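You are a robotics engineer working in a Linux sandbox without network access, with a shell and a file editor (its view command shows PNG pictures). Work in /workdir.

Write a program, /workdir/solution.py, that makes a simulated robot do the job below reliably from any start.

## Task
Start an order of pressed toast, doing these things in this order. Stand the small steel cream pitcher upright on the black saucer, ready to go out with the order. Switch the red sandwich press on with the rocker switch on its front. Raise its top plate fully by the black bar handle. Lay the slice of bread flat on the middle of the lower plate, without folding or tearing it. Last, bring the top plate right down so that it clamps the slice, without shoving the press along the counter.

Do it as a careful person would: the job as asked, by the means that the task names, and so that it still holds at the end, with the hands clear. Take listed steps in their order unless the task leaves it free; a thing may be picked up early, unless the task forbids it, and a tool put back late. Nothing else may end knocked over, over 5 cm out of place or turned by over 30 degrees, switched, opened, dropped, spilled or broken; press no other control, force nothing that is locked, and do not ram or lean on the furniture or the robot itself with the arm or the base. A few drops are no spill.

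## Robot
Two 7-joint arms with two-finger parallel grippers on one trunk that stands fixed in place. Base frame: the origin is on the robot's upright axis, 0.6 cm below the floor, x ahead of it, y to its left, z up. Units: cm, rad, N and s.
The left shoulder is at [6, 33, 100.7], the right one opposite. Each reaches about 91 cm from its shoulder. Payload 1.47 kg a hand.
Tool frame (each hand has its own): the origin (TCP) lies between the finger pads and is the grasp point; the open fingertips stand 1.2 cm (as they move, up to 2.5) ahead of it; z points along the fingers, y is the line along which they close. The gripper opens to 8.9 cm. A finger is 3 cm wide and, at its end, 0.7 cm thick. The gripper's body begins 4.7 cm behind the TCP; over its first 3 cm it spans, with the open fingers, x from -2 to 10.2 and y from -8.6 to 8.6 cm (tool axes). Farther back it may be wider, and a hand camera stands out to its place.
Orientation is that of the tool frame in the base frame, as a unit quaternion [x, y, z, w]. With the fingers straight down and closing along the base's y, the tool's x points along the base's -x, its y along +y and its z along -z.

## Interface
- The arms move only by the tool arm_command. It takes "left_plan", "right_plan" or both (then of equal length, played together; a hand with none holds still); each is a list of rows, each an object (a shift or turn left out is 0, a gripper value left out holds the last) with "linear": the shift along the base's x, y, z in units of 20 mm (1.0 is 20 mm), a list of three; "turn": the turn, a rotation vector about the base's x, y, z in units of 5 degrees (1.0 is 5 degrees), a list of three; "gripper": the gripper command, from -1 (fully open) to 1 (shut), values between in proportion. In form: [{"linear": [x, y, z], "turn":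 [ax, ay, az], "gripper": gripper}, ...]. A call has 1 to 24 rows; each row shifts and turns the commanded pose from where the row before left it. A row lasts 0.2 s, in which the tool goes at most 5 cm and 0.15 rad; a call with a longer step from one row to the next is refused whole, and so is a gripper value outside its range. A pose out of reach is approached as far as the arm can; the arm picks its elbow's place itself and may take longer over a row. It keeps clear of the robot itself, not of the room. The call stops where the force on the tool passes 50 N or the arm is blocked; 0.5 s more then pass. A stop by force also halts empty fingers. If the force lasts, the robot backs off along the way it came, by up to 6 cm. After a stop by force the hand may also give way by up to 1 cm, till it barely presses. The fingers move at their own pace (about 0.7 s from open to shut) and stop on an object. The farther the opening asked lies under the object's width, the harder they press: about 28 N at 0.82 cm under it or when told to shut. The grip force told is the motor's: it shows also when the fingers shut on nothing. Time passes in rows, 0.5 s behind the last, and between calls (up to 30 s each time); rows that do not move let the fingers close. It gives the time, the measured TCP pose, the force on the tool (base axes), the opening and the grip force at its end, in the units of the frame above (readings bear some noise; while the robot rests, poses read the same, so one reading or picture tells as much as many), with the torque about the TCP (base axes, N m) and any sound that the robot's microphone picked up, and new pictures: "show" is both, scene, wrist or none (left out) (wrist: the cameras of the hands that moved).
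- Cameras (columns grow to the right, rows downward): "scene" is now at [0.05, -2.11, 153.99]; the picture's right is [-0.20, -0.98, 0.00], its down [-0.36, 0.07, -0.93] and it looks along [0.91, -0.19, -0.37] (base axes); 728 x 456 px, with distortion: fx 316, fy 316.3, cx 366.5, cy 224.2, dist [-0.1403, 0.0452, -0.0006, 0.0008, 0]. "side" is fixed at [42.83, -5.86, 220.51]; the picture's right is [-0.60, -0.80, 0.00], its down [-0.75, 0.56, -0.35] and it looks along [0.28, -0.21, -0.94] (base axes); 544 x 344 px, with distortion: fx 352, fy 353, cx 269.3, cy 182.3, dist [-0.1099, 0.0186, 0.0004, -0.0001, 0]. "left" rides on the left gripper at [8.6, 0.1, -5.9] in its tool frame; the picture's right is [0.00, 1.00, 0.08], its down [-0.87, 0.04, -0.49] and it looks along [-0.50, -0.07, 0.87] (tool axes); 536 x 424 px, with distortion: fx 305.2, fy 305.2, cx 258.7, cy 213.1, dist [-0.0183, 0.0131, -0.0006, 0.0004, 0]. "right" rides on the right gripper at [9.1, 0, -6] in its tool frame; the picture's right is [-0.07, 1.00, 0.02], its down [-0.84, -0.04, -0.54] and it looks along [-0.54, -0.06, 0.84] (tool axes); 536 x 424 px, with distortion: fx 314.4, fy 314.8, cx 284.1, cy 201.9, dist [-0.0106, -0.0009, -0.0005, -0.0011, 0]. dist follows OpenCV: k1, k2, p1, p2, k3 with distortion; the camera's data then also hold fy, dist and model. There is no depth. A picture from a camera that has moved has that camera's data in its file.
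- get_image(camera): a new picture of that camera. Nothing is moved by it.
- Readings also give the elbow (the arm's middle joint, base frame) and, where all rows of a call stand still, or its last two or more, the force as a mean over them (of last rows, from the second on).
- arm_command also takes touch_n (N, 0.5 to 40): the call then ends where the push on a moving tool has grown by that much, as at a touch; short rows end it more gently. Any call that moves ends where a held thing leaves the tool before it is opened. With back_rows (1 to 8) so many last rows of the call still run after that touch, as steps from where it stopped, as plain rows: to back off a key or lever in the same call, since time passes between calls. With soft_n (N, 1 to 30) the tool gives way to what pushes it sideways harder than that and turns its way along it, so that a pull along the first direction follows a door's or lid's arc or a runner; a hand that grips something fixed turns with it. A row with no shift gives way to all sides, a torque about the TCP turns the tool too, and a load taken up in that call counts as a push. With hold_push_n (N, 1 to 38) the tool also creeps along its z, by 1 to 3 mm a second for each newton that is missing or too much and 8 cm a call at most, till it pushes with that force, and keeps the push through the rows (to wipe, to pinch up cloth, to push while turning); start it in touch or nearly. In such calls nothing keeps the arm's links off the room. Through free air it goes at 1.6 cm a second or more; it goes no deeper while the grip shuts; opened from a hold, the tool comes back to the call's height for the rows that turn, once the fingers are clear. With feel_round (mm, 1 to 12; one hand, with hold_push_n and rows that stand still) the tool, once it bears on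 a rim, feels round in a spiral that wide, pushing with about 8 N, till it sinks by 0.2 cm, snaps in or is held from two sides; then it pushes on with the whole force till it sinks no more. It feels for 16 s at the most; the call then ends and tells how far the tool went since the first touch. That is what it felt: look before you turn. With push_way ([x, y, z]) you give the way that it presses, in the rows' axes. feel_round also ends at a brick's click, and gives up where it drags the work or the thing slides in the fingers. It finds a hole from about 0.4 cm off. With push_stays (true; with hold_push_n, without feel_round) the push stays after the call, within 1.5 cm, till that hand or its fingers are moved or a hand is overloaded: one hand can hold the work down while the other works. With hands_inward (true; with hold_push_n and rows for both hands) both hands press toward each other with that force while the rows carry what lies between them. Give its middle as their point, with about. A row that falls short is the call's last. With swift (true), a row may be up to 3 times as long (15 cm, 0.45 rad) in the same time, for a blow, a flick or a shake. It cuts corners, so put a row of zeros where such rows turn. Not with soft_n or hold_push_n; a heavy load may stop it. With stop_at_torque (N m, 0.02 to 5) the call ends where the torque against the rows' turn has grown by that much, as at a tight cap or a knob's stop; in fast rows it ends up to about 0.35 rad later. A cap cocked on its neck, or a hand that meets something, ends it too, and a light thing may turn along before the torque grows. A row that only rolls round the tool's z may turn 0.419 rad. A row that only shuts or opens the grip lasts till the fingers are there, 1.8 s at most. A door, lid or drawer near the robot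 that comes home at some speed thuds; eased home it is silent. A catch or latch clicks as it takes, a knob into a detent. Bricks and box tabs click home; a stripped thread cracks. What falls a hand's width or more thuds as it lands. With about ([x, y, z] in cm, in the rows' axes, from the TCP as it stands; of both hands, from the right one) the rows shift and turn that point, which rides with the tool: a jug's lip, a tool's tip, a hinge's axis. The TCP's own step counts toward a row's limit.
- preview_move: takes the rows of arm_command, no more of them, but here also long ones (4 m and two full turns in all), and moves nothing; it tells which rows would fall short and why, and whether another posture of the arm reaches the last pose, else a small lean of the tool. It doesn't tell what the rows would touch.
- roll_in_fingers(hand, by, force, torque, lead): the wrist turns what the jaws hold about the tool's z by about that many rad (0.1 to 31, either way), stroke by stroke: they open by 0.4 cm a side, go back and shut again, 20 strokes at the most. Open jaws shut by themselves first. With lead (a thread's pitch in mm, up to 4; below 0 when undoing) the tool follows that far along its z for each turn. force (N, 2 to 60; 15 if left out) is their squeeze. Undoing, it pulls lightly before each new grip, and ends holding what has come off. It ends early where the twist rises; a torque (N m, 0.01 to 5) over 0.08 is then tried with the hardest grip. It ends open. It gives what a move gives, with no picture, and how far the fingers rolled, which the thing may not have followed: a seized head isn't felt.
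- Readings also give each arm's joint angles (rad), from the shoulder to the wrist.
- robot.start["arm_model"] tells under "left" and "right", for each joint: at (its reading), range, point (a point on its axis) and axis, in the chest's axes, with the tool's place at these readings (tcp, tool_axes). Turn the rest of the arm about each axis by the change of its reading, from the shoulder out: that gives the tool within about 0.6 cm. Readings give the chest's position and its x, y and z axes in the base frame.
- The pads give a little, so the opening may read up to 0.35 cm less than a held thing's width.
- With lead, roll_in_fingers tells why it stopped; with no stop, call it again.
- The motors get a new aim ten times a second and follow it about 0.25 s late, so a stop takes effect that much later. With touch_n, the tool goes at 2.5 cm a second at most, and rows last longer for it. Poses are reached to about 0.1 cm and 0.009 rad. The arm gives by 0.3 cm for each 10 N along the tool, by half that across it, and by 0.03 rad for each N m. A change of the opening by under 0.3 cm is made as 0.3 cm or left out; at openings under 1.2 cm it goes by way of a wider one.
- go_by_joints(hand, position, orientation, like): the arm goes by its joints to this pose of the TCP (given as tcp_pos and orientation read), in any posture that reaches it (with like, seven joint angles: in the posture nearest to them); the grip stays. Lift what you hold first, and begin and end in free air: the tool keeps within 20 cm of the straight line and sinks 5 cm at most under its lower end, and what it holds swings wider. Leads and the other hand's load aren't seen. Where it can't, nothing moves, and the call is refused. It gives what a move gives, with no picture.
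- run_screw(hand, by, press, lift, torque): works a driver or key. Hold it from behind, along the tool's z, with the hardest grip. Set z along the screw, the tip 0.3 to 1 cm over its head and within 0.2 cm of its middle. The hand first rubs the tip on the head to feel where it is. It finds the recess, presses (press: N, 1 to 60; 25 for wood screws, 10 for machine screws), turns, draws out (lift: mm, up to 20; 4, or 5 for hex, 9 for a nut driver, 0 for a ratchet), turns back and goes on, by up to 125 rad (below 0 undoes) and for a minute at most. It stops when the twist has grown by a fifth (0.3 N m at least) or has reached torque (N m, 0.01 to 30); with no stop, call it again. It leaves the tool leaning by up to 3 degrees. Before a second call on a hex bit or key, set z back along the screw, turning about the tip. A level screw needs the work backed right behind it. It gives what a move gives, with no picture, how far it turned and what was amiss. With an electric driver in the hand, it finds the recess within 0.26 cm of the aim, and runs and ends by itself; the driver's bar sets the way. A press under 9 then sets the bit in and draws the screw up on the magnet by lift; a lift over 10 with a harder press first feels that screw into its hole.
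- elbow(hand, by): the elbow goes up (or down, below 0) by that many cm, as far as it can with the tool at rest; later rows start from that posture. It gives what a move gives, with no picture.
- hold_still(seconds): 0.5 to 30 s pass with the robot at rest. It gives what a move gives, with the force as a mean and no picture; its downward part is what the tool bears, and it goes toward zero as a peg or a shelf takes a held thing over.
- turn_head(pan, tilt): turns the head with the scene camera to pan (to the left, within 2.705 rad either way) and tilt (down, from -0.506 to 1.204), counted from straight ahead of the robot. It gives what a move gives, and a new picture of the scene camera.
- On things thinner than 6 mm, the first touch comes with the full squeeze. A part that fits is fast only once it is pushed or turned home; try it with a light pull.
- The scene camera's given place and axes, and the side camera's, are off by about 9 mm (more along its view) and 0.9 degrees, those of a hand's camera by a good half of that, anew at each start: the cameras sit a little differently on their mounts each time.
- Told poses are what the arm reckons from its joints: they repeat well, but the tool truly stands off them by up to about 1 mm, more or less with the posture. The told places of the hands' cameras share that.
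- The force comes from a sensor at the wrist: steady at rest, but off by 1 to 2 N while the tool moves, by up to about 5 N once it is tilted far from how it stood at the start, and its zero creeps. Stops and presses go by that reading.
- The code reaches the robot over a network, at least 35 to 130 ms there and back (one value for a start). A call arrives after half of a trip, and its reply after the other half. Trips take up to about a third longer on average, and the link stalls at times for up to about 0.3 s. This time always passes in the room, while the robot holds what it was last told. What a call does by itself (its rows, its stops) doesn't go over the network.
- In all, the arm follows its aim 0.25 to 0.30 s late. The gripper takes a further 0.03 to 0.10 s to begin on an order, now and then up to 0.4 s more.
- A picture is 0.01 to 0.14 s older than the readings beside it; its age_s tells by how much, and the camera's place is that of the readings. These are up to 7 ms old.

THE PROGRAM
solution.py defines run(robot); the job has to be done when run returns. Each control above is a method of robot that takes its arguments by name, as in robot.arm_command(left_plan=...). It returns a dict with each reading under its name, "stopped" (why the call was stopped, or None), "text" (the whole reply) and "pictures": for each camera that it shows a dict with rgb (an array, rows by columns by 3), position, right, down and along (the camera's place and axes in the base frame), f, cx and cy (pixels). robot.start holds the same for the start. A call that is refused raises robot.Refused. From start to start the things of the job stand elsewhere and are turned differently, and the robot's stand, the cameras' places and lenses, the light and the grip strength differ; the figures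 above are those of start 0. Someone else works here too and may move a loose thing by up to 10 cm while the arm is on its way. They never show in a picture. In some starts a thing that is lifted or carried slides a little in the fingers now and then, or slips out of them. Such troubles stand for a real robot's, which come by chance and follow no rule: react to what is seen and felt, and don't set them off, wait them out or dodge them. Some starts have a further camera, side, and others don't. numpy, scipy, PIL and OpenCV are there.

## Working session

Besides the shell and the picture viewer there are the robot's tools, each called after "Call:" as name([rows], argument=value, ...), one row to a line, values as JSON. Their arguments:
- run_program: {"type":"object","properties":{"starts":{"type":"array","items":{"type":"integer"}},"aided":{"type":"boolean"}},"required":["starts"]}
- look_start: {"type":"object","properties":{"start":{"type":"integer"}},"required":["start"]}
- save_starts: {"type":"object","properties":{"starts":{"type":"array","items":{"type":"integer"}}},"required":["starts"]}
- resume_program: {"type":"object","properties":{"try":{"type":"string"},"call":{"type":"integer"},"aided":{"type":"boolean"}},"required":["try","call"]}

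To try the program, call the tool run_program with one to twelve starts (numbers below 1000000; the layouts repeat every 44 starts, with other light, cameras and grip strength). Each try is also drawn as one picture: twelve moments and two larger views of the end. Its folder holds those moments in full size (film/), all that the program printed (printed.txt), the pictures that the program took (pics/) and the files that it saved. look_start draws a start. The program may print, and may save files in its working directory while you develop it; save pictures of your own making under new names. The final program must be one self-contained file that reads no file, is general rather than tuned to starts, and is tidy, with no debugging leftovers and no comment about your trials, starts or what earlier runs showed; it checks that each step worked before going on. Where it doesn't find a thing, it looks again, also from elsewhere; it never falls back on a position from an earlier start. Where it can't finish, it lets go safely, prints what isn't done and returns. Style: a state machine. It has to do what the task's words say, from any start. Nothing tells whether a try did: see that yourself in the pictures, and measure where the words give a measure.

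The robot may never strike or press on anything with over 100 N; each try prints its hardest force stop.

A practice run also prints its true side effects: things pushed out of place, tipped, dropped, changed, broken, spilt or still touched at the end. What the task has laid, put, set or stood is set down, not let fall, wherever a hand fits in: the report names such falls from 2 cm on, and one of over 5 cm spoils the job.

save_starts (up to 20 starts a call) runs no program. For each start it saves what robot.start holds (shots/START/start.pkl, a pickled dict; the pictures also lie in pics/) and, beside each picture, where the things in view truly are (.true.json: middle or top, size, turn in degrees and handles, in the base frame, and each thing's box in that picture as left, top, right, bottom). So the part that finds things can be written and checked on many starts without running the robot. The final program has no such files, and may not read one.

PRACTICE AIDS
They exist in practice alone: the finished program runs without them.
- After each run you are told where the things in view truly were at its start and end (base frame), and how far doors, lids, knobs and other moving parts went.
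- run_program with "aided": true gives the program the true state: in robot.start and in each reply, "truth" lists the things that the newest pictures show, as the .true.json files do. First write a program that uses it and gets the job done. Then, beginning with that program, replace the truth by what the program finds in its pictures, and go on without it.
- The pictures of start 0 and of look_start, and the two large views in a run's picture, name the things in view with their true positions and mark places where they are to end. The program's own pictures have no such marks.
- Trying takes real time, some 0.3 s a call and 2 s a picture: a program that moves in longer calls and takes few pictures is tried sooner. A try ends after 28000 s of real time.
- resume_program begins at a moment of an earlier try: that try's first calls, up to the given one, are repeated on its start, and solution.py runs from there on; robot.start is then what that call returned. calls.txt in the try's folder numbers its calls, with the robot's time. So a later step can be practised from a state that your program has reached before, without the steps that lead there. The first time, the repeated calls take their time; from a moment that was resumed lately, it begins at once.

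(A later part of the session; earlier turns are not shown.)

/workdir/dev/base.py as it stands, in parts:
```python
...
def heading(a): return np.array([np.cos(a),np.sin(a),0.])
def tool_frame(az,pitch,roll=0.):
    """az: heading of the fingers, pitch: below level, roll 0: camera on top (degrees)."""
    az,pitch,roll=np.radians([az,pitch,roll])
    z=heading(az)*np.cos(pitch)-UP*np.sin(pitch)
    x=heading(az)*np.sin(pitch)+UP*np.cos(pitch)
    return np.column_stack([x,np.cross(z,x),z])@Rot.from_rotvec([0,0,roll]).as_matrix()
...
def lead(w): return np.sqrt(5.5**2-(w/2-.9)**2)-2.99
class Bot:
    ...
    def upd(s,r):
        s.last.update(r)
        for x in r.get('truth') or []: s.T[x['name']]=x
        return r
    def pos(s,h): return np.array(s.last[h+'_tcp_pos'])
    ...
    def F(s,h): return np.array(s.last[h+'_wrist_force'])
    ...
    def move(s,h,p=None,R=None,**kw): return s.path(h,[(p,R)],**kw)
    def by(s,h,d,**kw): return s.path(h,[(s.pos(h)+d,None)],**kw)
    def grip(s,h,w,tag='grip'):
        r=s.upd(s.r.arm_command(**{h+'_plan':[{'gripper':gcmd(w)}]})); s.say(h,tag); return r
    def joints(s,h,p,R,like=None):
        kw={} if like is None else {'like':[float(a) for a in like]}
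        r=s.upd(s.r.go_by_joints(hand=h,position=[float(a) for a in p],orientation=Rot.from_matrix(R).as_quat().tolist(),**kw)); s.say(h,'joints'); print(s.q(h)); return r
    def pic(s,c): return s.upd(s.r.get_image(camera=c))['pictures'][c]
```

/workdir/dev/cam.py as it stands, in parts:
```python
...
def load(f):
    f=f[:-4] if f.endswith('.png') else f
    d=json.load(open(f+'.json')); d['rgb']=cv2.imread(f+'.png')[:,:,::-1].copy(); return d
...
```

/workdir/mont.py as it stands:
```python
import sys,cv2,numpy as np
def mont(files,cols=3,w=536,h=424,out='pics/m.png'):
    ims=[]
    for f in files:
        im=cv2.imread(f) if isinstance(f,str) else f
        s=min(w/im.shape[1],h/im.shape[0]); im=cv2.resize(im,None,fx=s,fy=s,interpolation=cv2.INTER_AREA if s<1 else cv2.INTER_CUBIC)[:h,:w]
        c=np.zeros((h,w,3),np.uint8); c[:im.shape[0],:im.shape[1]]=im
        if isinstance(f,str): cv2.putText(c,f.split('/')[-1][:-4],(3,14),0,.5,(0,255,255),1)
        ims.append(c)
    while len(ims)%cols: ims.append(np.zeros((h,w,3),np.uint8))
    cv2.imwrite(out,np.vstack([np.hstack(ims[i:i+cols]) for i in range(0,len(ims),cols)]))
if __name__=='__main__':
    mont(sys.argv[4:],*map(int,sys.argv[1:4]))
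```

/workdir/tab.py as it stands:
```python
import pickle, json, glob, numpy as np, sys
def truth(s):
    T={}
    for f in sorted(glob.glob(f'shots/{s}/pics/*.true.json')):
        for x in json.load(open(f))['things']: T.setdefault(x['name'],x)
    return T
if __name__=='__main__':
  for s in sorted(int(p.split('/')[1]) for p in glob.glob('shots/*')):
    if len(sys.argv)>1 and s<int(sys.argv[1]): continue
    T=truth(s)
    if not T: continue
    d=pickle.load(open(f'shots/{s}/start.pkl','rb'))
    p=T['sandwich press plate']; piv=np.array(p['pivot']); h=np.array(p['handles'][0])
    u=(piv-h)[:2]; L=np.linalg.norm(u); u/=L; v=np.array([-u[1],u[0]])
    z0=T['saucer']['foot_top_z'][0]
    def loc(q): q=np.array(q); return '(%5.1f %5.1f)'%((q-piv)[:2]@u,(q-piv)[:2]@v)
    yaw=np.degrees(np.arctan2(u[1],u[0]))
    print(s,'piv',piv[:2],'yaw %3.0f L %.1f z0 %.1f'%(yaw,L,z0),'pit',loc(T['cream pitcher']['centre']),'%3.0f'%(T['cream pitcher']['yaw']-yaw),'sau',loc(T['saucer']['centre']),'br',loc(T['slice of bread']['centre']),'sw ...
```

View /workdir/pics/m.png

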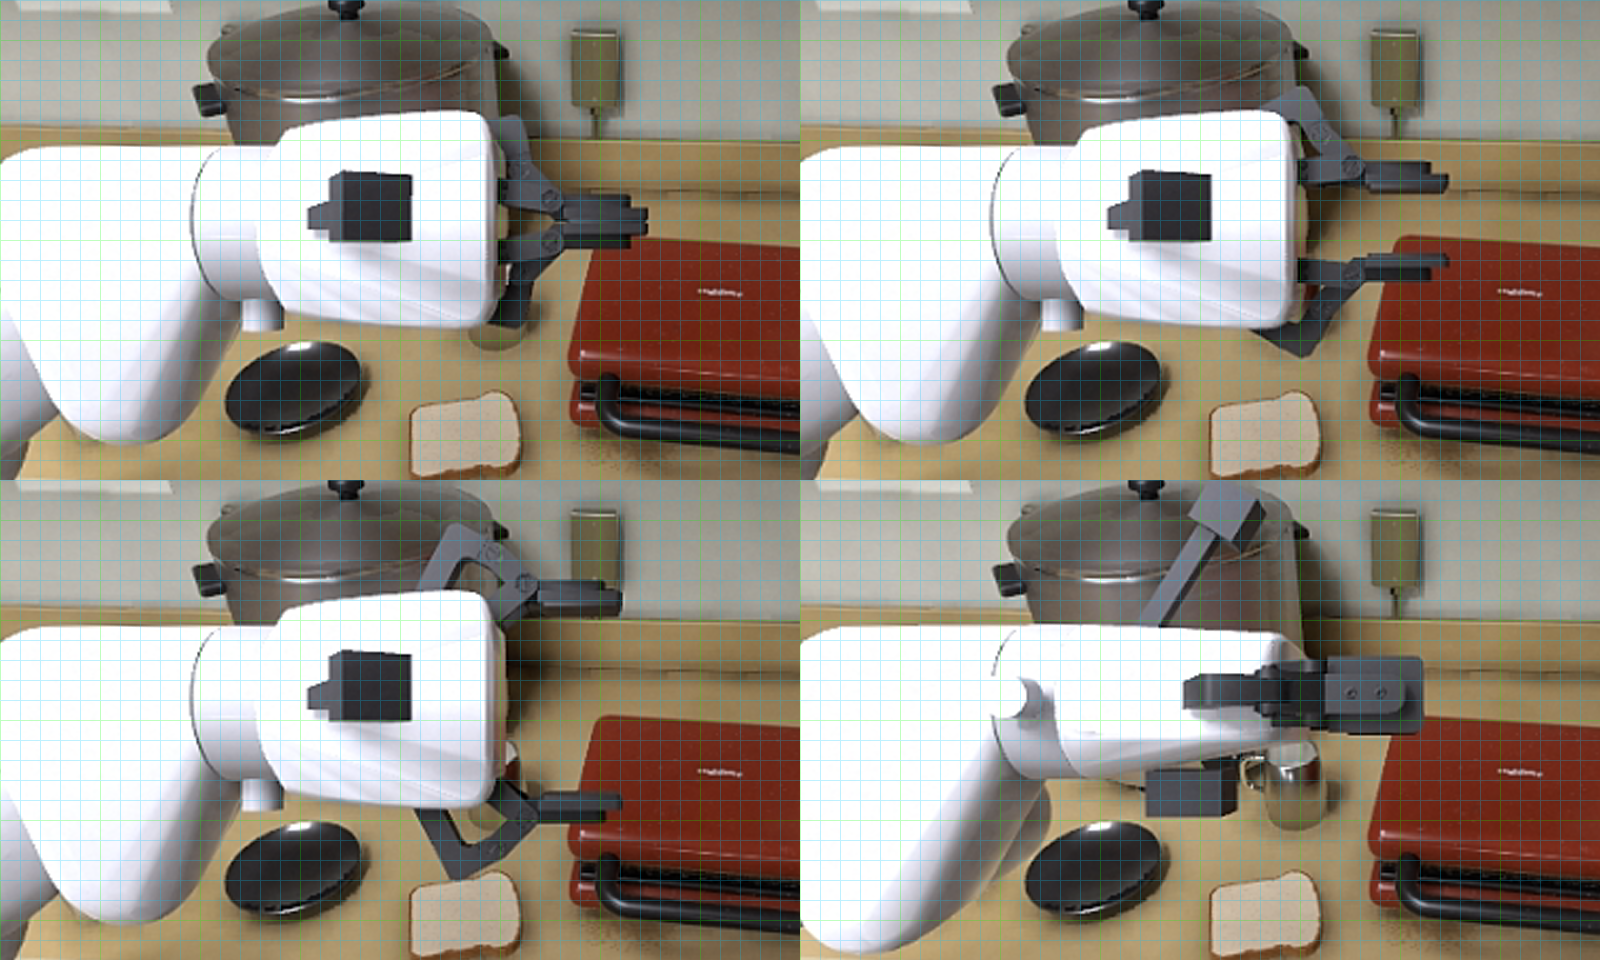

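View /workdir/runs/002_start11/film.png

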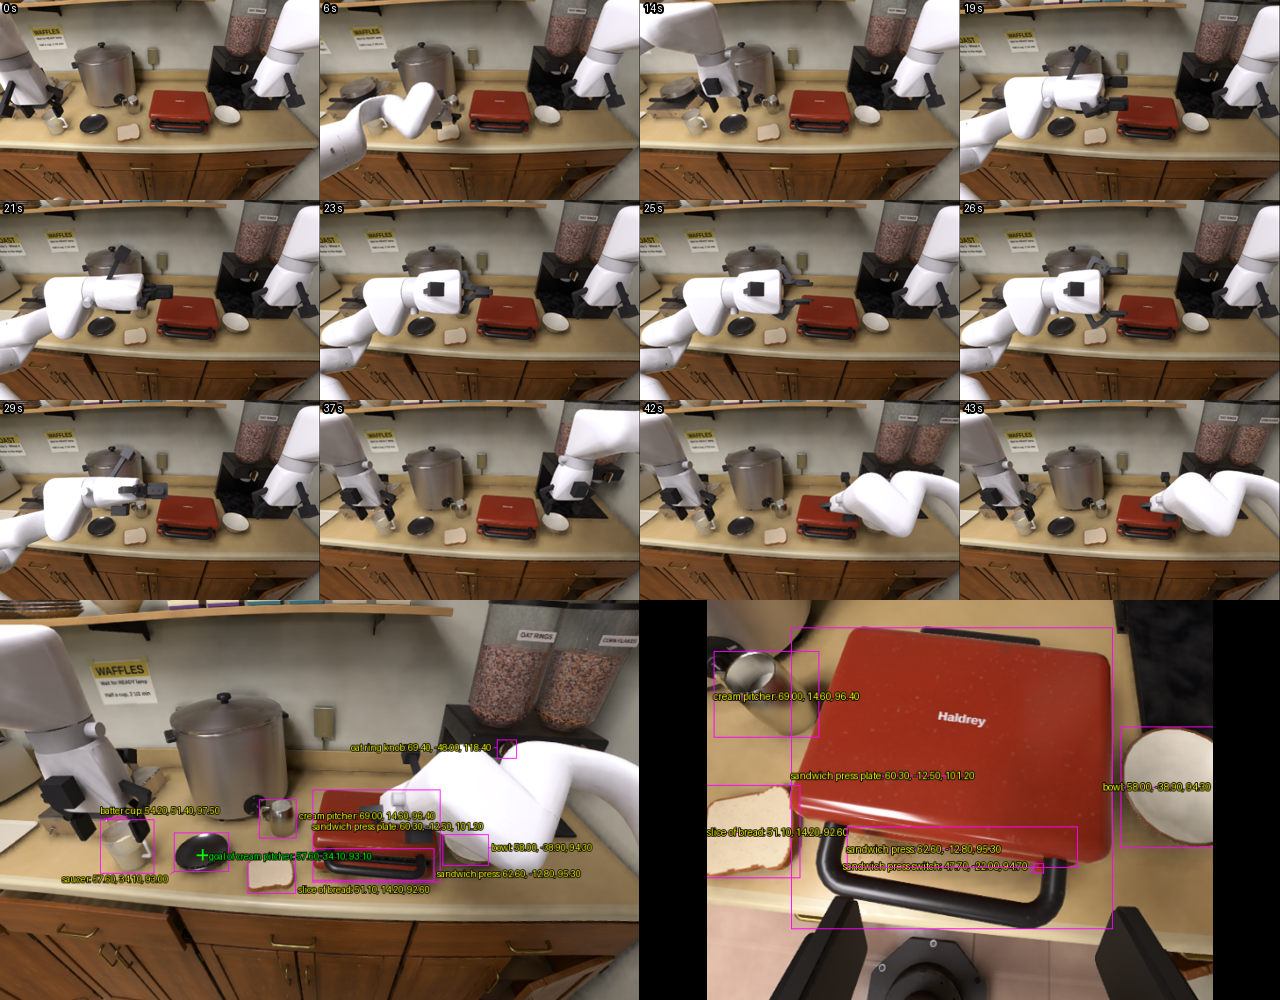

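```bash
cd /workdir; cat > dev/e2.py <<'E'
def run(robot):
    b=Bot(robot); h='left'
    def B(tag=''):
        t=b.T['slice of bread']; print('   bread',tag,t['centre'],t['corners'],t['top_z']); return np.array(t['centre'])
    br=B(); z0=91.9
    b.joints(h,[36,20,122],tool_frame(0,90),like=[0,0,0,1.5,0,1.5,0])
    b.grip(h,0); L=lead(0)
    D=tool_frame(0,90)
    b.move(h,[47,24,z0+L+2],D)
    r=b.by(h,[0,0,-3],step=.15,touch_n=2); print('counter',b.pos(h)[2]-L)
    b.by(h,[0,0,3])
    b.move(h,[43.3,24,z0+L+2],D)
    r=b.by(h,[0,0,-3],step=.15,touch_n=2); print('edge',b.pos(h)[2]-L)
    b.by(h,[0,0,4])
    b.move(h,[br[0],br[1],z0+L+2],D); b.pic(h)
    for z in (1.5,1.3,1.2,1.1,1.0,.9,.8):
        b.move(h,[br[0],br[1],z0+L+z],D,step=.1,tag=None); b.upd(robot.hold_still(seconds=.5)); print(z,round(b.pos(h)[2]-L-z0,2),b.F(h)); 
        if b.F(h)[2]>3: break
    B()
    b.by(h,[4,0,0],step=.5); B('dragged')
    b.by(h,[0,0,5]); br=B()
    # wedge attempt from the front
    R=tool_frame(10,42,90); w=3.0
    b.move(h,[40,br[1],104],R,w=w)
    dn=R[:,1]*(1 if R[2,1]<0 else -1)
    tip=R[:,2]*lead(w)+dn*(w/2+.7)
    a=heading(np.radians(10))
    p=np.array([br[0],br[1],z0])-a*7-tip
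    b.move(h,p+[0,0,1.5],R); b.by(h,[0,0,-2.5],step=.1,touch_n=2); print('tip z',(b.pos(h)+tip)[2]); b.pic(h)
    b.by(h,[0,0,.08])
    for k in range(3):
        b.by(h,a*1.2,step=.3); B(k)
    b.pic(h)
    b.by(h,a*1.5+[0,0,1],step=.3); B('up'); b.pic(h)
E
cat dev/base.py dev/e2.py > solution.py
```

```text
(no output)
```

Call:
run_program(starts=[11], aided=true)

```text
start 11: the program ran to its end; ended at 57 s after 37 calls; force stops 0; side effects: bread is still touched; picture: runs/003_start11/film.png
truly, at the start (base frame, cm): cream pitcher middle [69.0, 14.6, 96.4], turned 80.0 degrees; saucer middle [57.6, 34.1, 93.0], turned 158.0 degrees; sandwich press switch middle [47.7, -22.0, 94.7], turned to -7.0 degrees (shut -7.0, open 7.0); sandwich press plate middle [60.3, -12.5, 101.2], turned to -0.0 degrees (shut 0.0, open 100.0); slice of bread middle [51.1, 14.2, 92.6]; bowl middle [58.0, -38.9, 94.3], turned -166.0 degrees; batter cup middle [54.2, 51.4, 97.5], turned -102.0 degrees; sugar pourer middle [31.0, -67.9, 142.1], turned -157.0 degrees; oat ring knob middle [69.4, -48.0, 118.4], turned to 0.0 degrees (shut 0.0, open 300.0); sugar pourer middle [22.1, -67.2, 142.1], turned -176.0 degrees; sugar pourer lid middle [31.0, -67.8, 148.1], turned to -0.0 degrees (shut 0.0, open 100.0); grape bin lid middle [25.1, -75.4, 118.5], turned to -0.0 degrees (shut 0.0, open 85.0)
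truly, at the end (base frame, cm): cream pitcher middle [69.0, 14.6, 96.4], turned 80.0 degrees; saucer middle [57.6, 34.1, 93.0], turned 158.0 degrees; sandwich press switch middle [47.7, -22.0, 94.7], turned to -7.0 degrees (shut -7.0, open 7.0); sandwich press plate middle [60.3, -12.5, 101.2], turned to -0.0 degrees (shut 0.0, open 100.0); slice of bread middle [58.0, 14.7, 92.7]; soup drawer middle [58.3, 7.7, 76.6], slid to 0.0 (shut 0.0, open 34.0); soup kettle heat dial middle [73.3, 21.6, 97.1], turned to 210.0 degrees (shut 210.0, open 0.0); sandwich press middle [62.6, -12.8, 95.3], turned -97.0 degrees; batter cup middle [54.2, 51.4, 97.5], turned -102.0 degrees; bowl middle [58.0, -38.9, 94.3], turned -166.0 degrees; sugar pourer middle [31.0, -67.9, 142.1], turned -157.0 degrees; soup kettle middle [88.3, 30.6, 106.9], turned -59.0 degrees; oat ring knob middle [69.4, -48.0, 118.4], turned to 0.0 degrees (shut 0.0, open 300.0); sugar pourer middle [22.1, -67.2, 142.1], turned -176.0 degrees; sugar pourer lid middle [31.0, -67.8, 148.1], turned to -0.0 degrees (shut 0.0, open 100.0); grape bin lid middle [25.1, -75.4, 118.5], turned to -0.0 degrees (shut 0.0, open 85.0)
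truly, parts that move: sandwich press switch turns from -7 (shut) to 7 (open) degrees: -7 at the start, -7 to -7 on the way, -7 at the end; sandwich press plate turns from 0 (shut) to 100 (open) degrees: -0 at the start, -0 to -0 on the way, -0 at the end; oat ring knob turns from 0 (shut) to 300 (open) degrees: 0 at the start, 0 to 0 on the way, 0 at the end; sugar pourer lid turns from 0 (shut) to 100 (open) degrees: -0 at the start, -0 to -0 on the way, -0 at the end; grape bin lid turns from 0 (shut) to 85 (open) degrees: -0 at the start, -0 to -0 on the way, -0 at the end; soup kettle heat dial turns from 210 (shut) to 0 (open) degrees: 210 at the start, 210 to 210 on the way, 210 at the end; soup drawer slides from 0 (shut) to 340 (open) mm: 0 at the start, 0 to 0 on the way, 0 at the end
 along as the tool got
counter 91.94413601349979
 t 11.7 p [46.9, 24.04, 97.35] F [-0.3, 0.2, 0.4] w 0.0 g 23.0 stop None
 t 12.7 p [43.37, 23.97, 96.37] F [0.2, -0.2, 0.3] w 0.0 g 22.2 stop None
 t 16.3 p [43.34, 23.99, 94.38] F [0.2, 0.1, 0.4] w 0.0 g 23.0 stop stopped in row 15 (left hand): the force on the tool changed by as much as was asked; the commanded pose now lies on the row's line, as far along as the tool got
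edge 91.94413601349979
 t 17.2 p [43.34, 23.99, 98.36] F [-0.2, 0.1, 0.1] w 0.0 g 22.6 stop None
 t 19.4 p [51.14, 14.23, 96.37] F [-0.1, 0.1, 0.0] w 0.0 g 22.8 stop None
1.5 1.49 [0.1 0.  0.2]
1.3 1.24 [-0.3  0.1  0.4]
1.2 1.28 [ 0.1 -0.1  0.2]
1.1 1.04 [0.  0.2 1.1]
1.0 1.01 [0.2 0.  1.3]
0.9 0.91 [0.  0.  1.5]
0.8 0.81 [-0.3  0.   1.8]
   bread  [51.1, 14.2, 92.6] [[45.5, 18.2, 92.3], [47.1, 8.7, 92.9], [56.8, 10.5, 92.6], [54.1, 20.4, 93.0]] 93.2
 t 38.9 p [55.1, 14.27, 95.13] F [-1.0, 0.0, 1.8] w 0.0 g 22.0 stop None
   bread dragged [54.9, 14.3, 92.6] [[49.3, 18.3, 92.3], [50.9, 8.8, 92.3], [60.5, 10.5, 92.6], [57.9, 20.5, 93.0]] 93.3
 t 39.9 p [55.04, 14.22, 100.05] F [0.2, -0.1, -0.6] w 0.0 g 22.6 stop None
   bread  [54.8, 14.3, 92.6] [[49.3, 18.3, 93.0], [50.9, 8.8, 92.9], [60.5, 10.5, 92.6], [57.9, 20.5, 92.2]] 93.2
 t 43.2 p [39.93, 14.36, 103.99] F [-0.3, -0.6, 0.1] w 3.01 g 0.1 stop None
 t 44.6 p [47.6, 12.99, 96.66] F [0.3, -0.4, 0.0] w 3.01 g 0.1 stop None
 t 48.8 p [47.58, 13.01, 95.23] F [0.4, -0.4, 1.0] w 3.01 g 0.1 stop stopped in row 18 (left hand): the force on the tool changed by as much as was asked; the commanded pose now lies on the row's line, as far along as the tool got
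tip z 91.93752792594528
 t 49.8 p [47.59, 13.03, 95.3] F [0.3, -0.3, 0.1] w 3.01 g 0.0 stop None
 t 51.5 p [48.83, 13.22, 95.26] F [0.0, -0.2, 0.0] w 3.01 g 0.1 stop None
   bread 0 [54.8, 14.3, 92.6] [[49.3, 18.3, 93.0], [50.9, 8.8, 92.9], [60.5, 10.5, 92.6], [57.9, 20.5, 92.2]] 93.2
 t 53.2 p [50.02, 13.39, 95.31] F [-0.2, -0.1, 0.6] w 3.01 g 0.3 stop None
   bread 1 [55.5, 14.4, 92.6] [[49.9, 18.4, 92.3], [51.5, 8.9, 92.3], [61.1, 10.5, 92.6], [58.6, 20.5, 93.0]] 93.2
 t 54.8 p [51.22, 13.6, 95.32] F [0.0, -0.4, 0.2] w 3.01 g 0.1 stop None
   bread 2 [56.6, 14.5, 92.6] [[51.1, 18.6, 92.3], [53.0, 8.7, 92.6], [62.2, 10.6, 92.6], [59.8, 20.6, 93.0]] 93.3
 t 57.0 p [52.72, 13.94, 96.24] F [0.0, -0.6, -0.1] w 3.01 g 0.2 stop None
   bread up [58.0, 14.7, 92.7] [[52.6, 18.8, 92.5], [54.3, 9.1, 92.8], [63.5, 10.7, 92.6], [61.3, 20.7, 93.0]] 93.9
```

```bash
cd /workdir; d=$(ls -d runs/* | tail -1); head -32 $d/printed.txt | cut -c1-250; python3 mont.py 4 400 320 $(ls $d/pics/*_left.png | tail -4)
```

```text
   bread  [51.1, 14.2, 92.6] [[45.5, 18.2, 92.3], [47.1, 8.7, 92.9], [56.8, 10.5, 92.6], [54.1, 20.4, 93.0]] 93.2
joints t 3.5 p [36.03, 19.95, 122.03] F [-0.1, 0.1, 0.0] w 8.9 g 0.1 stop None
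[ 0.278 -0.37   0.091  1.663  0.031  1.848  0.372]
grip t 4.9 p [36.03, 19.96, 122.04] F [0.0, 0.0, -0.3] w 0.0 g 22.9 stop None
 t 7.2 p [46.97, 24.05, 96.32] F [0.0, 0.0, 0.3] w 0.0 g 22.6 stop None
 t 10.8 p [46.97, 24.04, 94.38] F [-0.2, 0.2, 0.5] w 0.0 g 22.5 stop stopped in row 15 (left hand): the force on the tool changed by as much as was asked; the commanded pose now lies on the row's line, as far along as the tool got
counter 91.94413601349979
 t 11.7 p [46.9, 24.04, 97.35] F [-0.3, 0.2, 0.4] w 0.0 g 23.0 stop None
 t 12.7 p [43.37, 23.97, 96.37] F [0.2, -0.2, 0.3] w 0.0 g 22.2 stop None
 t 16.3 p [43.34, 23.99, 94.38] F [0.2, 0.1, 0.4] w 0.0 g 23.0 stop stopped in row 15 (left hand): the force on the tool changed by as much as was asked; the commanded pose now lies on the row's line, as far along as the tool got
edge 91.94413601349979
 t 17.2 p [43.34, 23.99, 98.36] F [-0.2, 0.1, 0.1] w 0.0 g 22.6 stop None
 t 19.4 p [51.14, 14.23, 96.37] F [-0.1, 0.1, 0.0] w 0.0 g 22.8 stop None
1.5 1.49 [0.1 0.  0.2]
1.3 1.24 [-0.3  0.1  0.4]
1.2 1.28 [ 0.1 -0.1  0.2]
1.1 1.04 [0.  0.2 1.1]
1.0 1.01 [0.2 0.  1.3]
0.9 0.91 [0.  0.  1.5]
0.8 0.81 [-0.3  0.   1.8]
   bread  [51.1, 14.2, 92.6] [[45.5, 18.2, 92.3], [47.1, 8.7, 92.9], [56.8, 10.5, 92.6], [54.1, 20.4, 93.0]] 93.2
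 t 38.9 p [55.1, 14.27, 95.13] F [-1.0, 0.0, 1.8] w 0.0 g 22.0 stop None
   bread dragged [54.9, 14.3, 92.6] [[49.3, 18.3, 92.3], [50.9, 8.8, 92.3], [60.5, 10.5, 92.6], [57.9, 20.5, 93.0]] 93.3
 t 39.9 p [55.04, 14.22, 100.05] F [0.2, -0.1, -0.6] w 0.0 g 22.6 stop None
   bread  [54.8, 14.3, 92.6] [[49.3, 18.3, 93.0], [50.9, 8.8, 92.9], [60.5, 10.5, 92.6], [57.9, 20.5, 92.2]] 93.2
 t 43.2 p [39.93, 14.36, 103.99] F [-0.3, -0.6, 0.1] w 3.01 g 0.1 stop None
 t 44.6 p [47.6, 12.99, 96.66] F [0.3, -0.4, 0.0] w 3.01 g 0.1 stop None
 t 48.8 p [47.58, 13.01, 95.23] F [0.4, -0.4, 1.0] w 3.01 g 0.1 stop stopped in row 18 (left hand): the force on the tool changed by as much as was asked; the commanded pose now lies on the row's line, as far along as the tool got
tip z 91.93752792594528
 t 49.8 p [47.59, 13.03, 95.3] F [0.3, -0.3, 0.1] w 3.01 g 0.0 stop None
 t 51.5 p [48.83, 13.22, 95.26] F [0.0, -0.2, 0.0] w 3.01 g 0.1 stop None
   bread 0 [54.8, 14.3, 92.6] [[49.3, 18.3, 93.0], [50.9, 8.8, 92.9], [60.5, 10.5, 92.6], [57.9, 20.5, 92.2]] 93.2
```

View /workdir/pics/m.png

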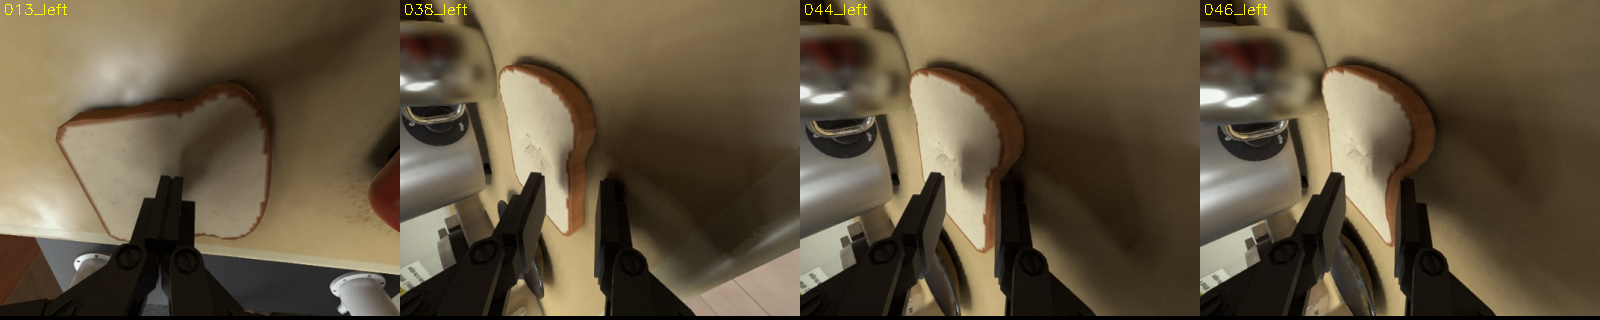

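```bash
cd /workdir; d=$(ls -d runs/* | tail -1); python3 mont.py 2 800 630 $(ls $d/pics/*_left.png | tail -2)
```

```text
(no output)
```

View /workdir/pics/m.png

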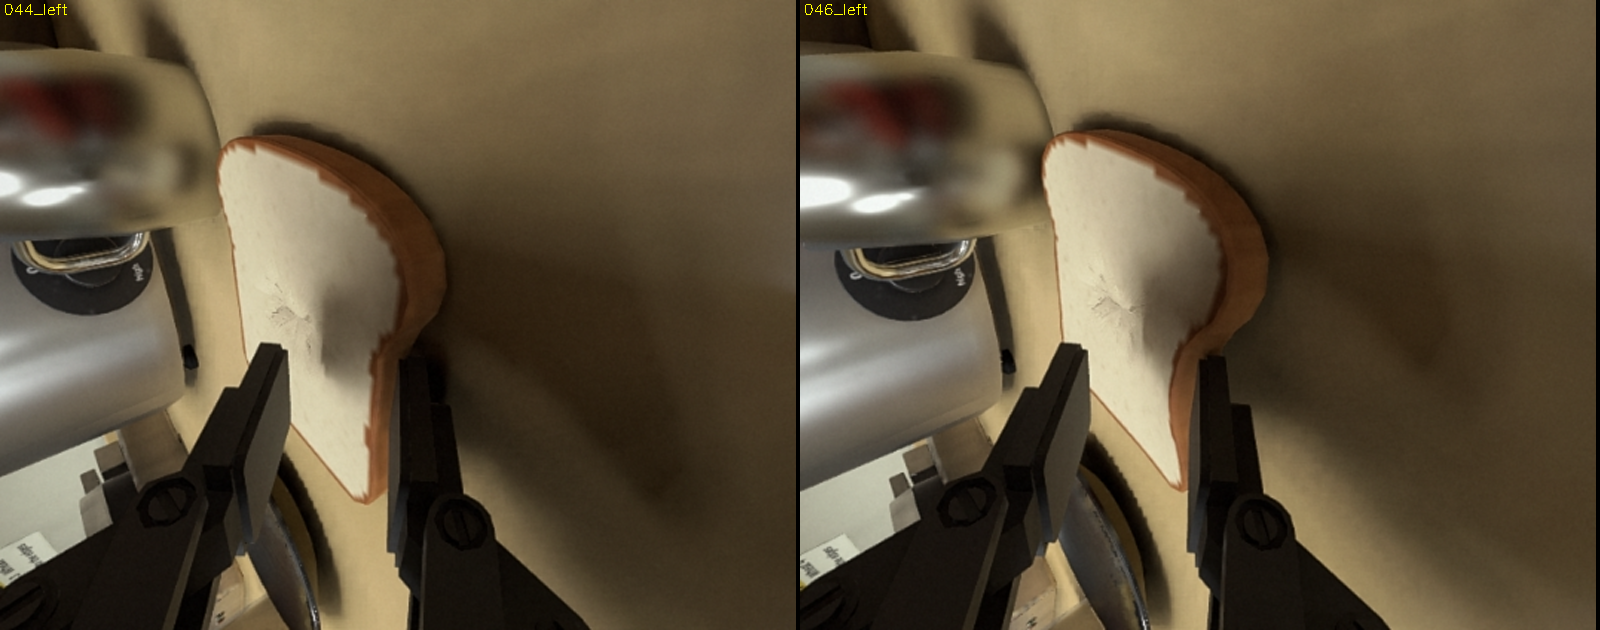

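```bash
cd /workdir; cat >> dev/base.py <<'E'
def B(b,tag=''):
    t=b.T['slice of bread']; print('   bread',tag,t['centre'],t['corners'],t['top_z'],'real',round(time.time()-b.t0)); return np.array(t['centre'])
E
cat > dev/e3.py <<'E'
def run(robot):
    b=Bot(robot); h='left'
    br=B(b); z0=91.92
    R=tool_frame(12.5-90,90)
    b.move(h,[br[0],br[1],z0+1.21+2],R)
    b.move(h,[br[0],br[1],z0+1.21+.12],R,step=.4); B(b,'down'); b.pic(h)
    b.by(h,[0,0,lead(8.3)-1.21],w=8.3); B(b,'8.3')
    b.by(h,[0,0,lead(7.6)-lead(8.3)],w=7.6); B(b,'7.6'); b.pic(h)
    b.by(h,[0,0,3],step=.6); B(b,'up'); b.pic(h)
    b.by(h,[0,0,-3],step=.6); B(b,'down')
    b.grip(h,8.89); b.by(h,[0,0,4],step=1); B(b,'off'); b.pic(h)
E
cat dev/base.py dev/e3.py > solution.py
cat > last.sh <<'E'
#!/bin/bash
# last.sh cam n cols w h
cd /workdir; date; d=$(ls -d runs/* | tail -1); python3 mont.py ${3:-4} ${4:-400} ${5:-320} $(ls $d/pics/*_$1.png | tail -$2)
E
chmod +x last.sh
```

```text
(no output)
```

Call:
resume_program(try="003_start11", call=1, aided=true)

```text
start 11: the program ran to its end; ended at 19 s after 12 calls; force stops 0; side effects: none; picture: runs/004_start11/film.png
truly, at the start (base frame, cm): cream pitcher middle [69.0, 14.6, 96.4], turned 80.0 degrees; saucer middle [57.6, 34.1, 93.0], turned 158.0 degrees; sandwich press switch middle [47.7, -22.0, 94.7], turned to -7.0 degrees (shut -7.0, open 7.0); sandwich press plate middle [60.3, -12.5, 101.2], turned to -0.0 degrees (shut 0.0, open 100.0); slice of bread middle [51.1, 14.2, 92.6]; bowl middle [58.0, -38.9, 94.3], turned -166.0 degrees; batter cup middle [54.2, 51.4, 97.5], turned -102.0 degrees; sugar pourer middle [31.0, -67.9, 142.1], turned -157.0 degrees; oat ring knob middle [69.4, -48.0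, 118.4], turned to 0.0 degrees (shut 0.0, open 300.0); sugar pourer middle [22.1, -67.2, 142.1], turned -176.0 degrees; sugar pourer lid middle [31.0, -67.8, 148.1], turned to -0.0 degrees (shut 0.0, open 100.0); grape bin lid middle [25.1, -75.4, 118.5], turned to -0.0 degrees (shut 0.0, open 85.0)
truly, at the end (base frame, cm): cream pitcher middle [69.0, 14.6, 96.4], turned 80.0 degrees; saucer middle [57.6, 34.1, 93.0], turned 158.0 degrees; sandwich press switch middle [47.7, -22.1, 94.7], turned to -7.0 degrees (shut -7.0, open 7.0); sandwich press plate middle [60.3, -12.5, 101.2], turned to -0.0 degrees (shut 0.0, open 100.0); slice of bread middle [50.8, 14.3, 92.6]; soup drawer middle [58.3, 7.7, 76.6], slid to 0.0 (shut 0.0, open 34.0); soup kettle heat dial middle [73.3, 21.6, 97.1], turned to 210.0 degrees (shut 210.0, open 0.0); sandwich press middle [62.6, -12.8, 95.3], turned -97.0 degrees; batter cup middle [54.2, 51.4, 97.5], turned -102.0 degrees; bowl middle [58.0, -38.9, 94.3], turned -166.0 degrees; sugar pourer middle [31.0, -67.9, 142.1], turned -157.0 degrees; oat ring knob middle [69.4, -48.0, 118.4], turned to 0.0 degrees (shut 0.0, open 300.0); sugar pourer middle [22.1, -67.2, 142.1], turned -176.0 degrees; soup kettle middle [88.3, 30.6, 106.9], turned -59.0 degrees; sugar pourer lid middle [31.0, -67.8, 148.1], turned to -0.0 degrees (shut 0.0, open 100.0); grape bin lid middle [25.1, -75.4, 118.5], turned to -0.0 degrees (shut 0.0, open 85.0)
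truly, parts that move: sandwich press switch turns from -7 (shut) to 7 (open) degrees: -7 at the start, -7 to -7 on the way, -7 at the end; sandwich press plate turns from 0 (shut) to 100 (open) degrees: -0 at the start, -0 to -0 on the way, -0 at the end; oat ring knob turns from 0 (shut) to 300 (open) degrees: 0 at the start, 0 to 0 on the way, 0 at the end; sugar pourer lid turns from 0 (shut) to 100 (open) degrees: -0 at the start, -0 to -0 on the way, -0 at the end; grape bin lid turns from 0 (shut) to 85 (open) degrees: -0 at the start, -0 to -0 on the way, -0 at the end; soup kettle heat dial turns from 210 (shut) to 0 (open) degrees: 210 at the start, 210 to 210 on the way, 210 at the end; soup drawer slides from 0 (shut) to 340 (open) mm: 0 at the start, 0 to 0 on the way, 0 at the end
   bread  [51.1, 14.2, 92.6] [[45.5, 18.2, 92.3], [47.1, 8.7, 92.9], [56.8, 10.5, 92.6], [54.1, 20.4, 93.0]] 93.2 real 0
 t 6.5 p [51.09, 14.32, 95.01] F [0.0, 1.6, 0.3] w 8.9 g 0.1 stop None
 t 8.1 p [51.23, 14.26, 93.72] F [0.1, 3.7, 6.8] w 8.9 g 0.1 stop None
   bread down [51.1, 14.2, 92.6] [[45.5, 18.2, 92.3], [47.2, 8.6, 92.3], [56.8, 10.5, 92.6], [54.2, 20.4, 92.2]] 93.3 real 14
 t 9.7 p [51.22, 14.32, 93.86] F [1.3, 3.8, 5.5] w 8.35 g 1.4 stop None
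   bread 8.3 [51.1, 14.2, 92.6] [[45.5, 18.2, 92.4], [47.2, 8.7, 92.4], [56.8, 10.5, 92.7], [54.1, 20.4, 92.2]] 93.3 real 30
 t 11.1 p [51.25, 14.34, 94.09] F [0.5, 3.8, 5.2] w 7.49 g 3.0 stop None
   bread 7.6 [51.1, 14.2, 92.6] [[45.7, 18.5, 92.3], [47.7, 8.5, 92.8], [56.8, 10.5, 92.8], [54.2, 20.4, 92.3]] 93.4 real 45
 t 12.7 p [51.03, 14.11, 96.41] F [0.0, -0.1, 0.0] w 7.65 g 0.0 stop stopped in row 5 (left hand): the held thing left the tool; the commanded pose is now the measured one
   bread up [50.8, 14.3, 92.6] [[45.3, 18.3, 92.3], [47.3, 8.5, 92.7], [56.5, 10.5, 92.6], [54.0, 20.4, 92.2]] 93.3 real 58
 t 15.0 p [51.23, 14.27, 93.9] F [1.8, 4.3, 9.3] w 7.74 g 4.9 stop None
   bread down [50.9, 14.3, 92.6] [[45.5, 18.6, 92.3], [46.8, 8.9, 92.6], [56.5, 10.5, 92.7], [54.0, 20.4, 92.3]] 93.5 real 77
grip t 17.4 p [51.16, 14.27, 94.17] F [-0.1, 0.0, -0.1] w 8.9 g 0.0 stop None
 t 18.9 p [51.08, 14.13, 97.43] F [0.1, 0.0, -0.2] w 8.9 g 0.1 stop None
   bread off [50.8, 14.3, 92.6] [[45.3, 18.3, 92.3], [46.8, 8.9, 92.4], [56.4, 10.5, 92.6], [54.0, 20.4, 92.2]] 93.3 real 108
```

```bash
/workdir/last.sh left 4
```

```text
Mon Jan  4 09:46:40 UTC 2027
```

View /workdir/pics/m.png

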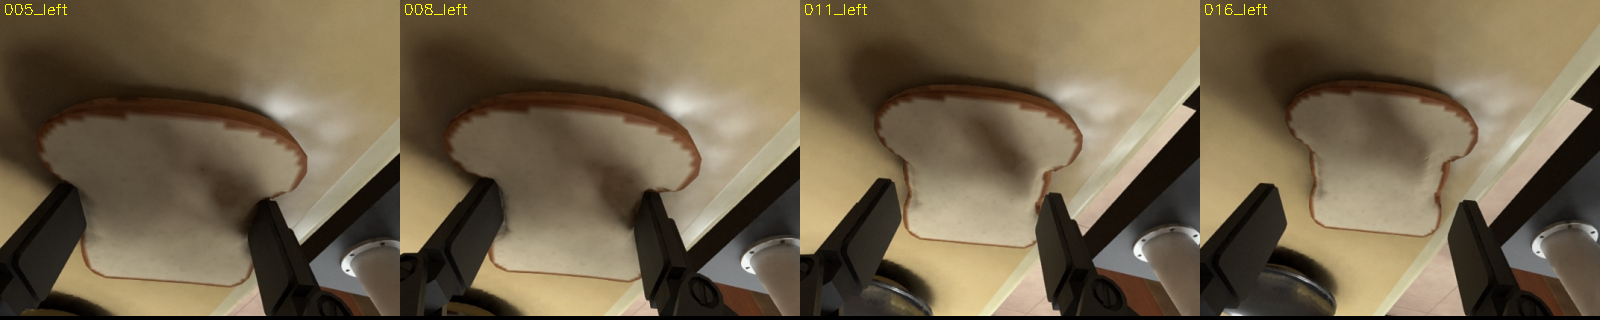

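```bash
cd /workdir; cat > t.py <<'E'
from dev.cam import *
from dev.base import *
from mont import mont
ims=[]
for f,p,R,w in (('runs/002_start11/pics/007_left',[55.02,14.6,108.47],tool_frame(0,35),8.9),('runs/003_start11/pics/013_left',[51.14,14.23,96.37],tool_frame(0,90),0)):
    c=Cam(load(f)); im=(255*(c.rgb[:,:,::-1]/255.)**.5).astype(np.uint8); S=4
    im=cv2.resize(im,None,fx=S,fy=S,interpolation=cv2.INTER_CUBIC)
    for s in(-1,1):
        L=lead(w)
        for y in (w/2,w/2+.7):
            P=np.array([[1.5,s*y,L-4],[1.5,s*y,L],[-1.5,s*y,L],[-1.5,s*y,L-4]])@R.T+p
            cv2.polylines(im,[((c.px(P)+.5)*S-.5).round().astype(np.int32)],False,(0,255,0),1)
    if w: ims+=[im[230*S:,:135*S],im[230*S:,315*S:450*S]]
    else: ims+=[im[220*S:414*S,165*S:300*S]]
cv2.imwrite('pics/m.png',np.hstack(ims))
E
python3 t.py
```

```text
(no output)
```

View /workdir/pics/m.png

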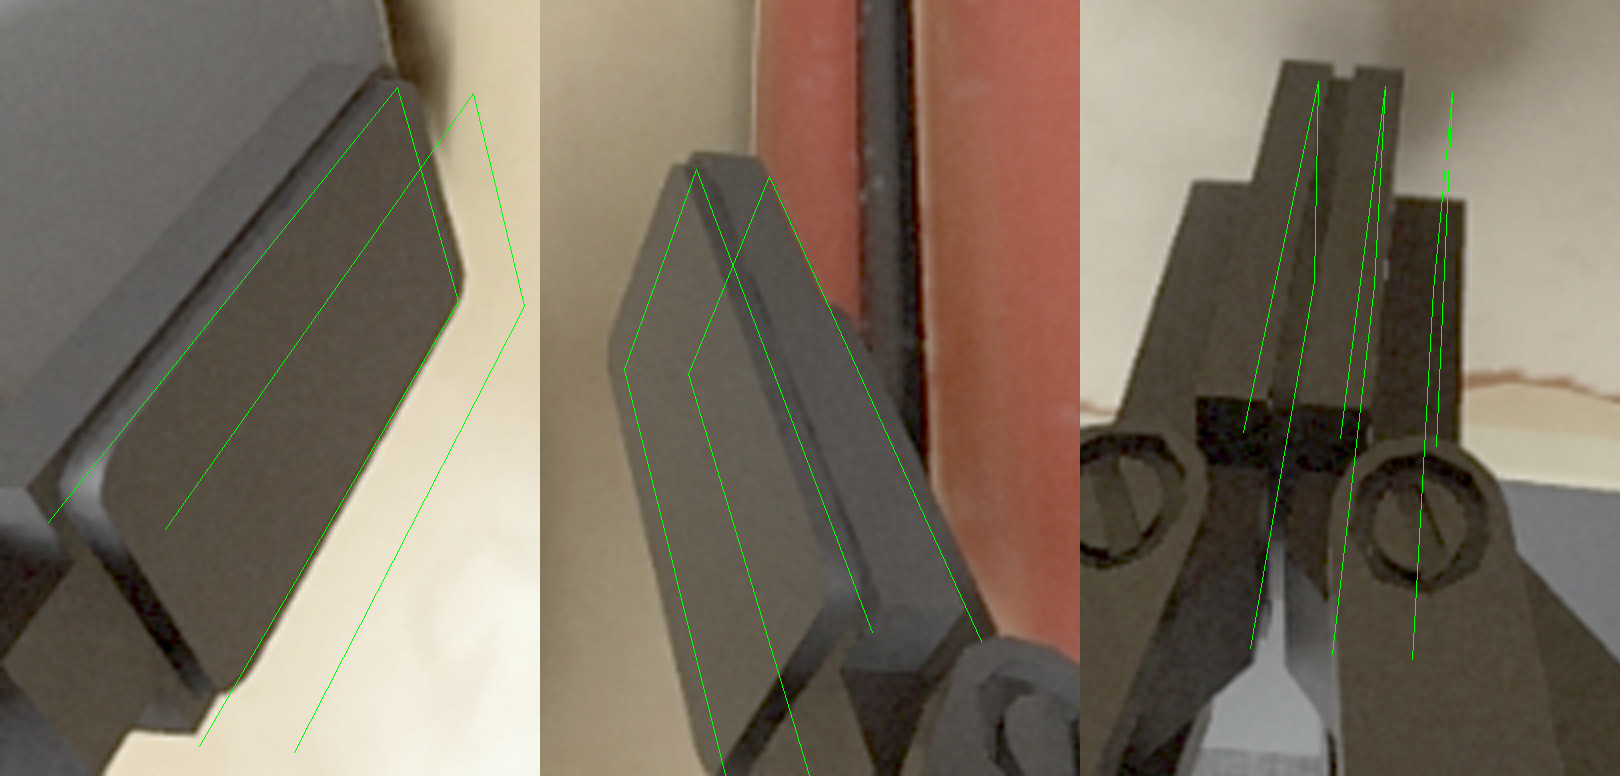

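```bash
cd /workdir; cat > room.py <<'E'
from tab import *
from dev.cam import *
def frame(s):
    """room frame from fixtures: origin at the oat ring knob's middle"""
    T=truth(s); off={'oat ring knob':(1.55,0),'corn flake knob':(1.6,-20.05),'grape bin lid':(-42.7,-37.3),'berry bin lid':(-53.9,-37.3)}
    have=[n for n in off if n in T]
    if not have: return None
    a=T[have[0]]['axis']; yaw=np.arctan2(a[1],a[0]); M=np.array([[np.cos(yaw),-np.sin(yaw),0],[np.sin(yaw),np.cos(yaw),0],[0,0,1]])
    o=np.array(T[have[0]]['pivot'])-M@np.r_[off[have[0]],0]; o[2]=T['saucer']['foot_top_z'][0]
    return o,M,np.degrees(yaw)
if __name__=='__main__':
  other={}
  for s in range(20):
    T=truth(s)
    if not T: continue
    f=frame(s)
    if f is None: print(s,[n for n in T if n.split()[0] not in('cream','saucer','sandwich','slice')]); continue
    o,M,yaw=f; L=lambda p:np.round((np.array(p)-o)@M).astype(int)
    p=T['sandwich press plate']; py=np.degrees(np.arctan2(-p['axis'][0],p['axis'][1]))-yaw
    print(s,'yaw %.0f'%yaw,'robot',L([0,0,0])[:2],'press',L(p['centre'])[:2],'%.0f'%py,'pit',L(T['cream pitcher']['centre'])[:2],'%.0f'%(T['cream pitcher']['yaw']-yaw),'sau',L(T['saucer']['centre'])[:2],'br',L(T['slice of bread']['centre'])[:2])
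    for n,x in T.items():
        if n.split()[0] not in('cream','saucer','sandwich','slice') and 'portion' not in n: other.setdefault(n,[]).append((L(x['centre']),x.get('size'),x.get('now')))
  for n,v in other.items(): a=np.array([x[0] for x in v]); print(n,a.min(0),a.max(0),v[0][1],[x[2] for x in v] if 'drawer' in n else '')
E
python3 room.py
```

```text
0 ['batter cup']
2 ['bowl', 'batter cup']
3 ['sugar pourer', 'batter cup', 'bowl']
4 []
5 []
6 yaw 4 robot [-62  35] press [-11  23] 2 pit [-4 49] 87 sau [-15  68] br [-22  49]
7 yaw -5 robot [-75  31] press [-13  25] 16 pit [-3 52] 79 sau [-23  71] br [-24  52]
8 []
9 []
10 yaw 4 robot [-76  48] press [-11  25] 17 pit [-2 50] 102 sau [-19  72] br [-17  52]
11 yaw -3 robot [-72  44] press [-11  35] -4 pit [-4 63] 83 sau [-16  81] br [-21  61]
12 ['batter cup', 'soup kettle heat dial', 'bowl']
13 yaw -3 robot [-82  36] press [-13  28] -10 pit [-3 53] 90 sau [-21  74] br [-25  52]
14 yaw 5 robot [-76  50] press [-11  27] 1 pit [-2 52] 104 sau [-23  74] br [-22  51]
15 []
16 yaw 6 robot [-82  46] press [-13  28] 12 pit [-3 53] 81 sau [-16  72] br [-16  54]
17 yaw -7 robot [-78  29] press [-17  32] 10 pit [-8 58] 99 sau [-22  79] br [-21  58]
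18 []
19 ['batter cup']
sugar pourer [-55 -22  50] [-37 -22  51] [7.1, 7.1, 11.1] 
grape bin lid [-43 -30  26] [-43 -30  29] None 
oat ring knob [ 0  0 26] [ 0  0 27] None 
soup kettle lid [15 59 32] [15 59 32] [33.0, 32.4, 6.3] 
sugar pourer lid [-64 -22  56] [-37 -22  58] None 
bowl [-24  -7   2] [-12   9   2] [15.0, 15.0, 4.7] 
soup kettle heat dial [ 0 50  5] [ 0 50  5] None 
berry bin lid [-54 -30  26] [-54 -30  28] None 
corn flake knob [  0 -20  26] [  0 -20  26] None 
orange bin lid [-65 -30  26] [-65 -30  27] None 
batter cup [-20  86   6] [-11 100   6] [12.8, 9.4, 11.0] 
```

```bash
cd /workdir; cat > t.py <<'E'
from room import *
from mont import mont
BOX={'counter':(-32,32,-38,200,-4,0),'shelf':(12,32,14,200,54,56),'disp':(0,28,-31,11,0,72),'cab':(-2,32,-38,2,73,140),'bins':(-110,-37,-38,-22,18,28),'rshelf':(-110,-32,-38,-17,42,57),'drawer':(-30,-28,15,90,-21,-5)}
def draw(c,o,M):
    im=c.rgb[:,:,::-1].copy()
    for n,b in BOX.items():
        for ax in range(3):
            for i in(0,1):
                for j in(0,1):
                    P=np.zeros((30,3)); P[:,ax]=np.linspace(b[2*ax],b[2*ax+1],30); P[:,(ax+1)%3]=b[2*((ax+1)%3)+i]; P[:,(ax+2)%3]=b[2*((ax+2)%3)+j]
                    P=P@M.T+o; X=(P-c.c)@c.A.T; ok=(X[:,2]>0)&(np.hypot(X[:,0],X[:,1])<1.7*X[:,2])
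                    if ok.sum()>1: cv2.polylines(im,[c.px(P[ok]).round().astype(np.int32)],False,(0,255,0),1)
    return im
ims=[]
for s,cam in((13,'scene'),(17,'scene'),(7,'scene'),(16,'scene'),(13,'side'),(7,'side')):
    o,M,_=frame(s); ims.append(draw(Cam(load(f'shots/{s}/pics/000_{cam}')),o,M))
o,M,_=frame(11); ims[3]=draw(Cam(load('runs/002_start11/pics/016_left')),o,M)
mont(ims,2,728,440)
E
python3 t.py
```

```text
(no output)
```

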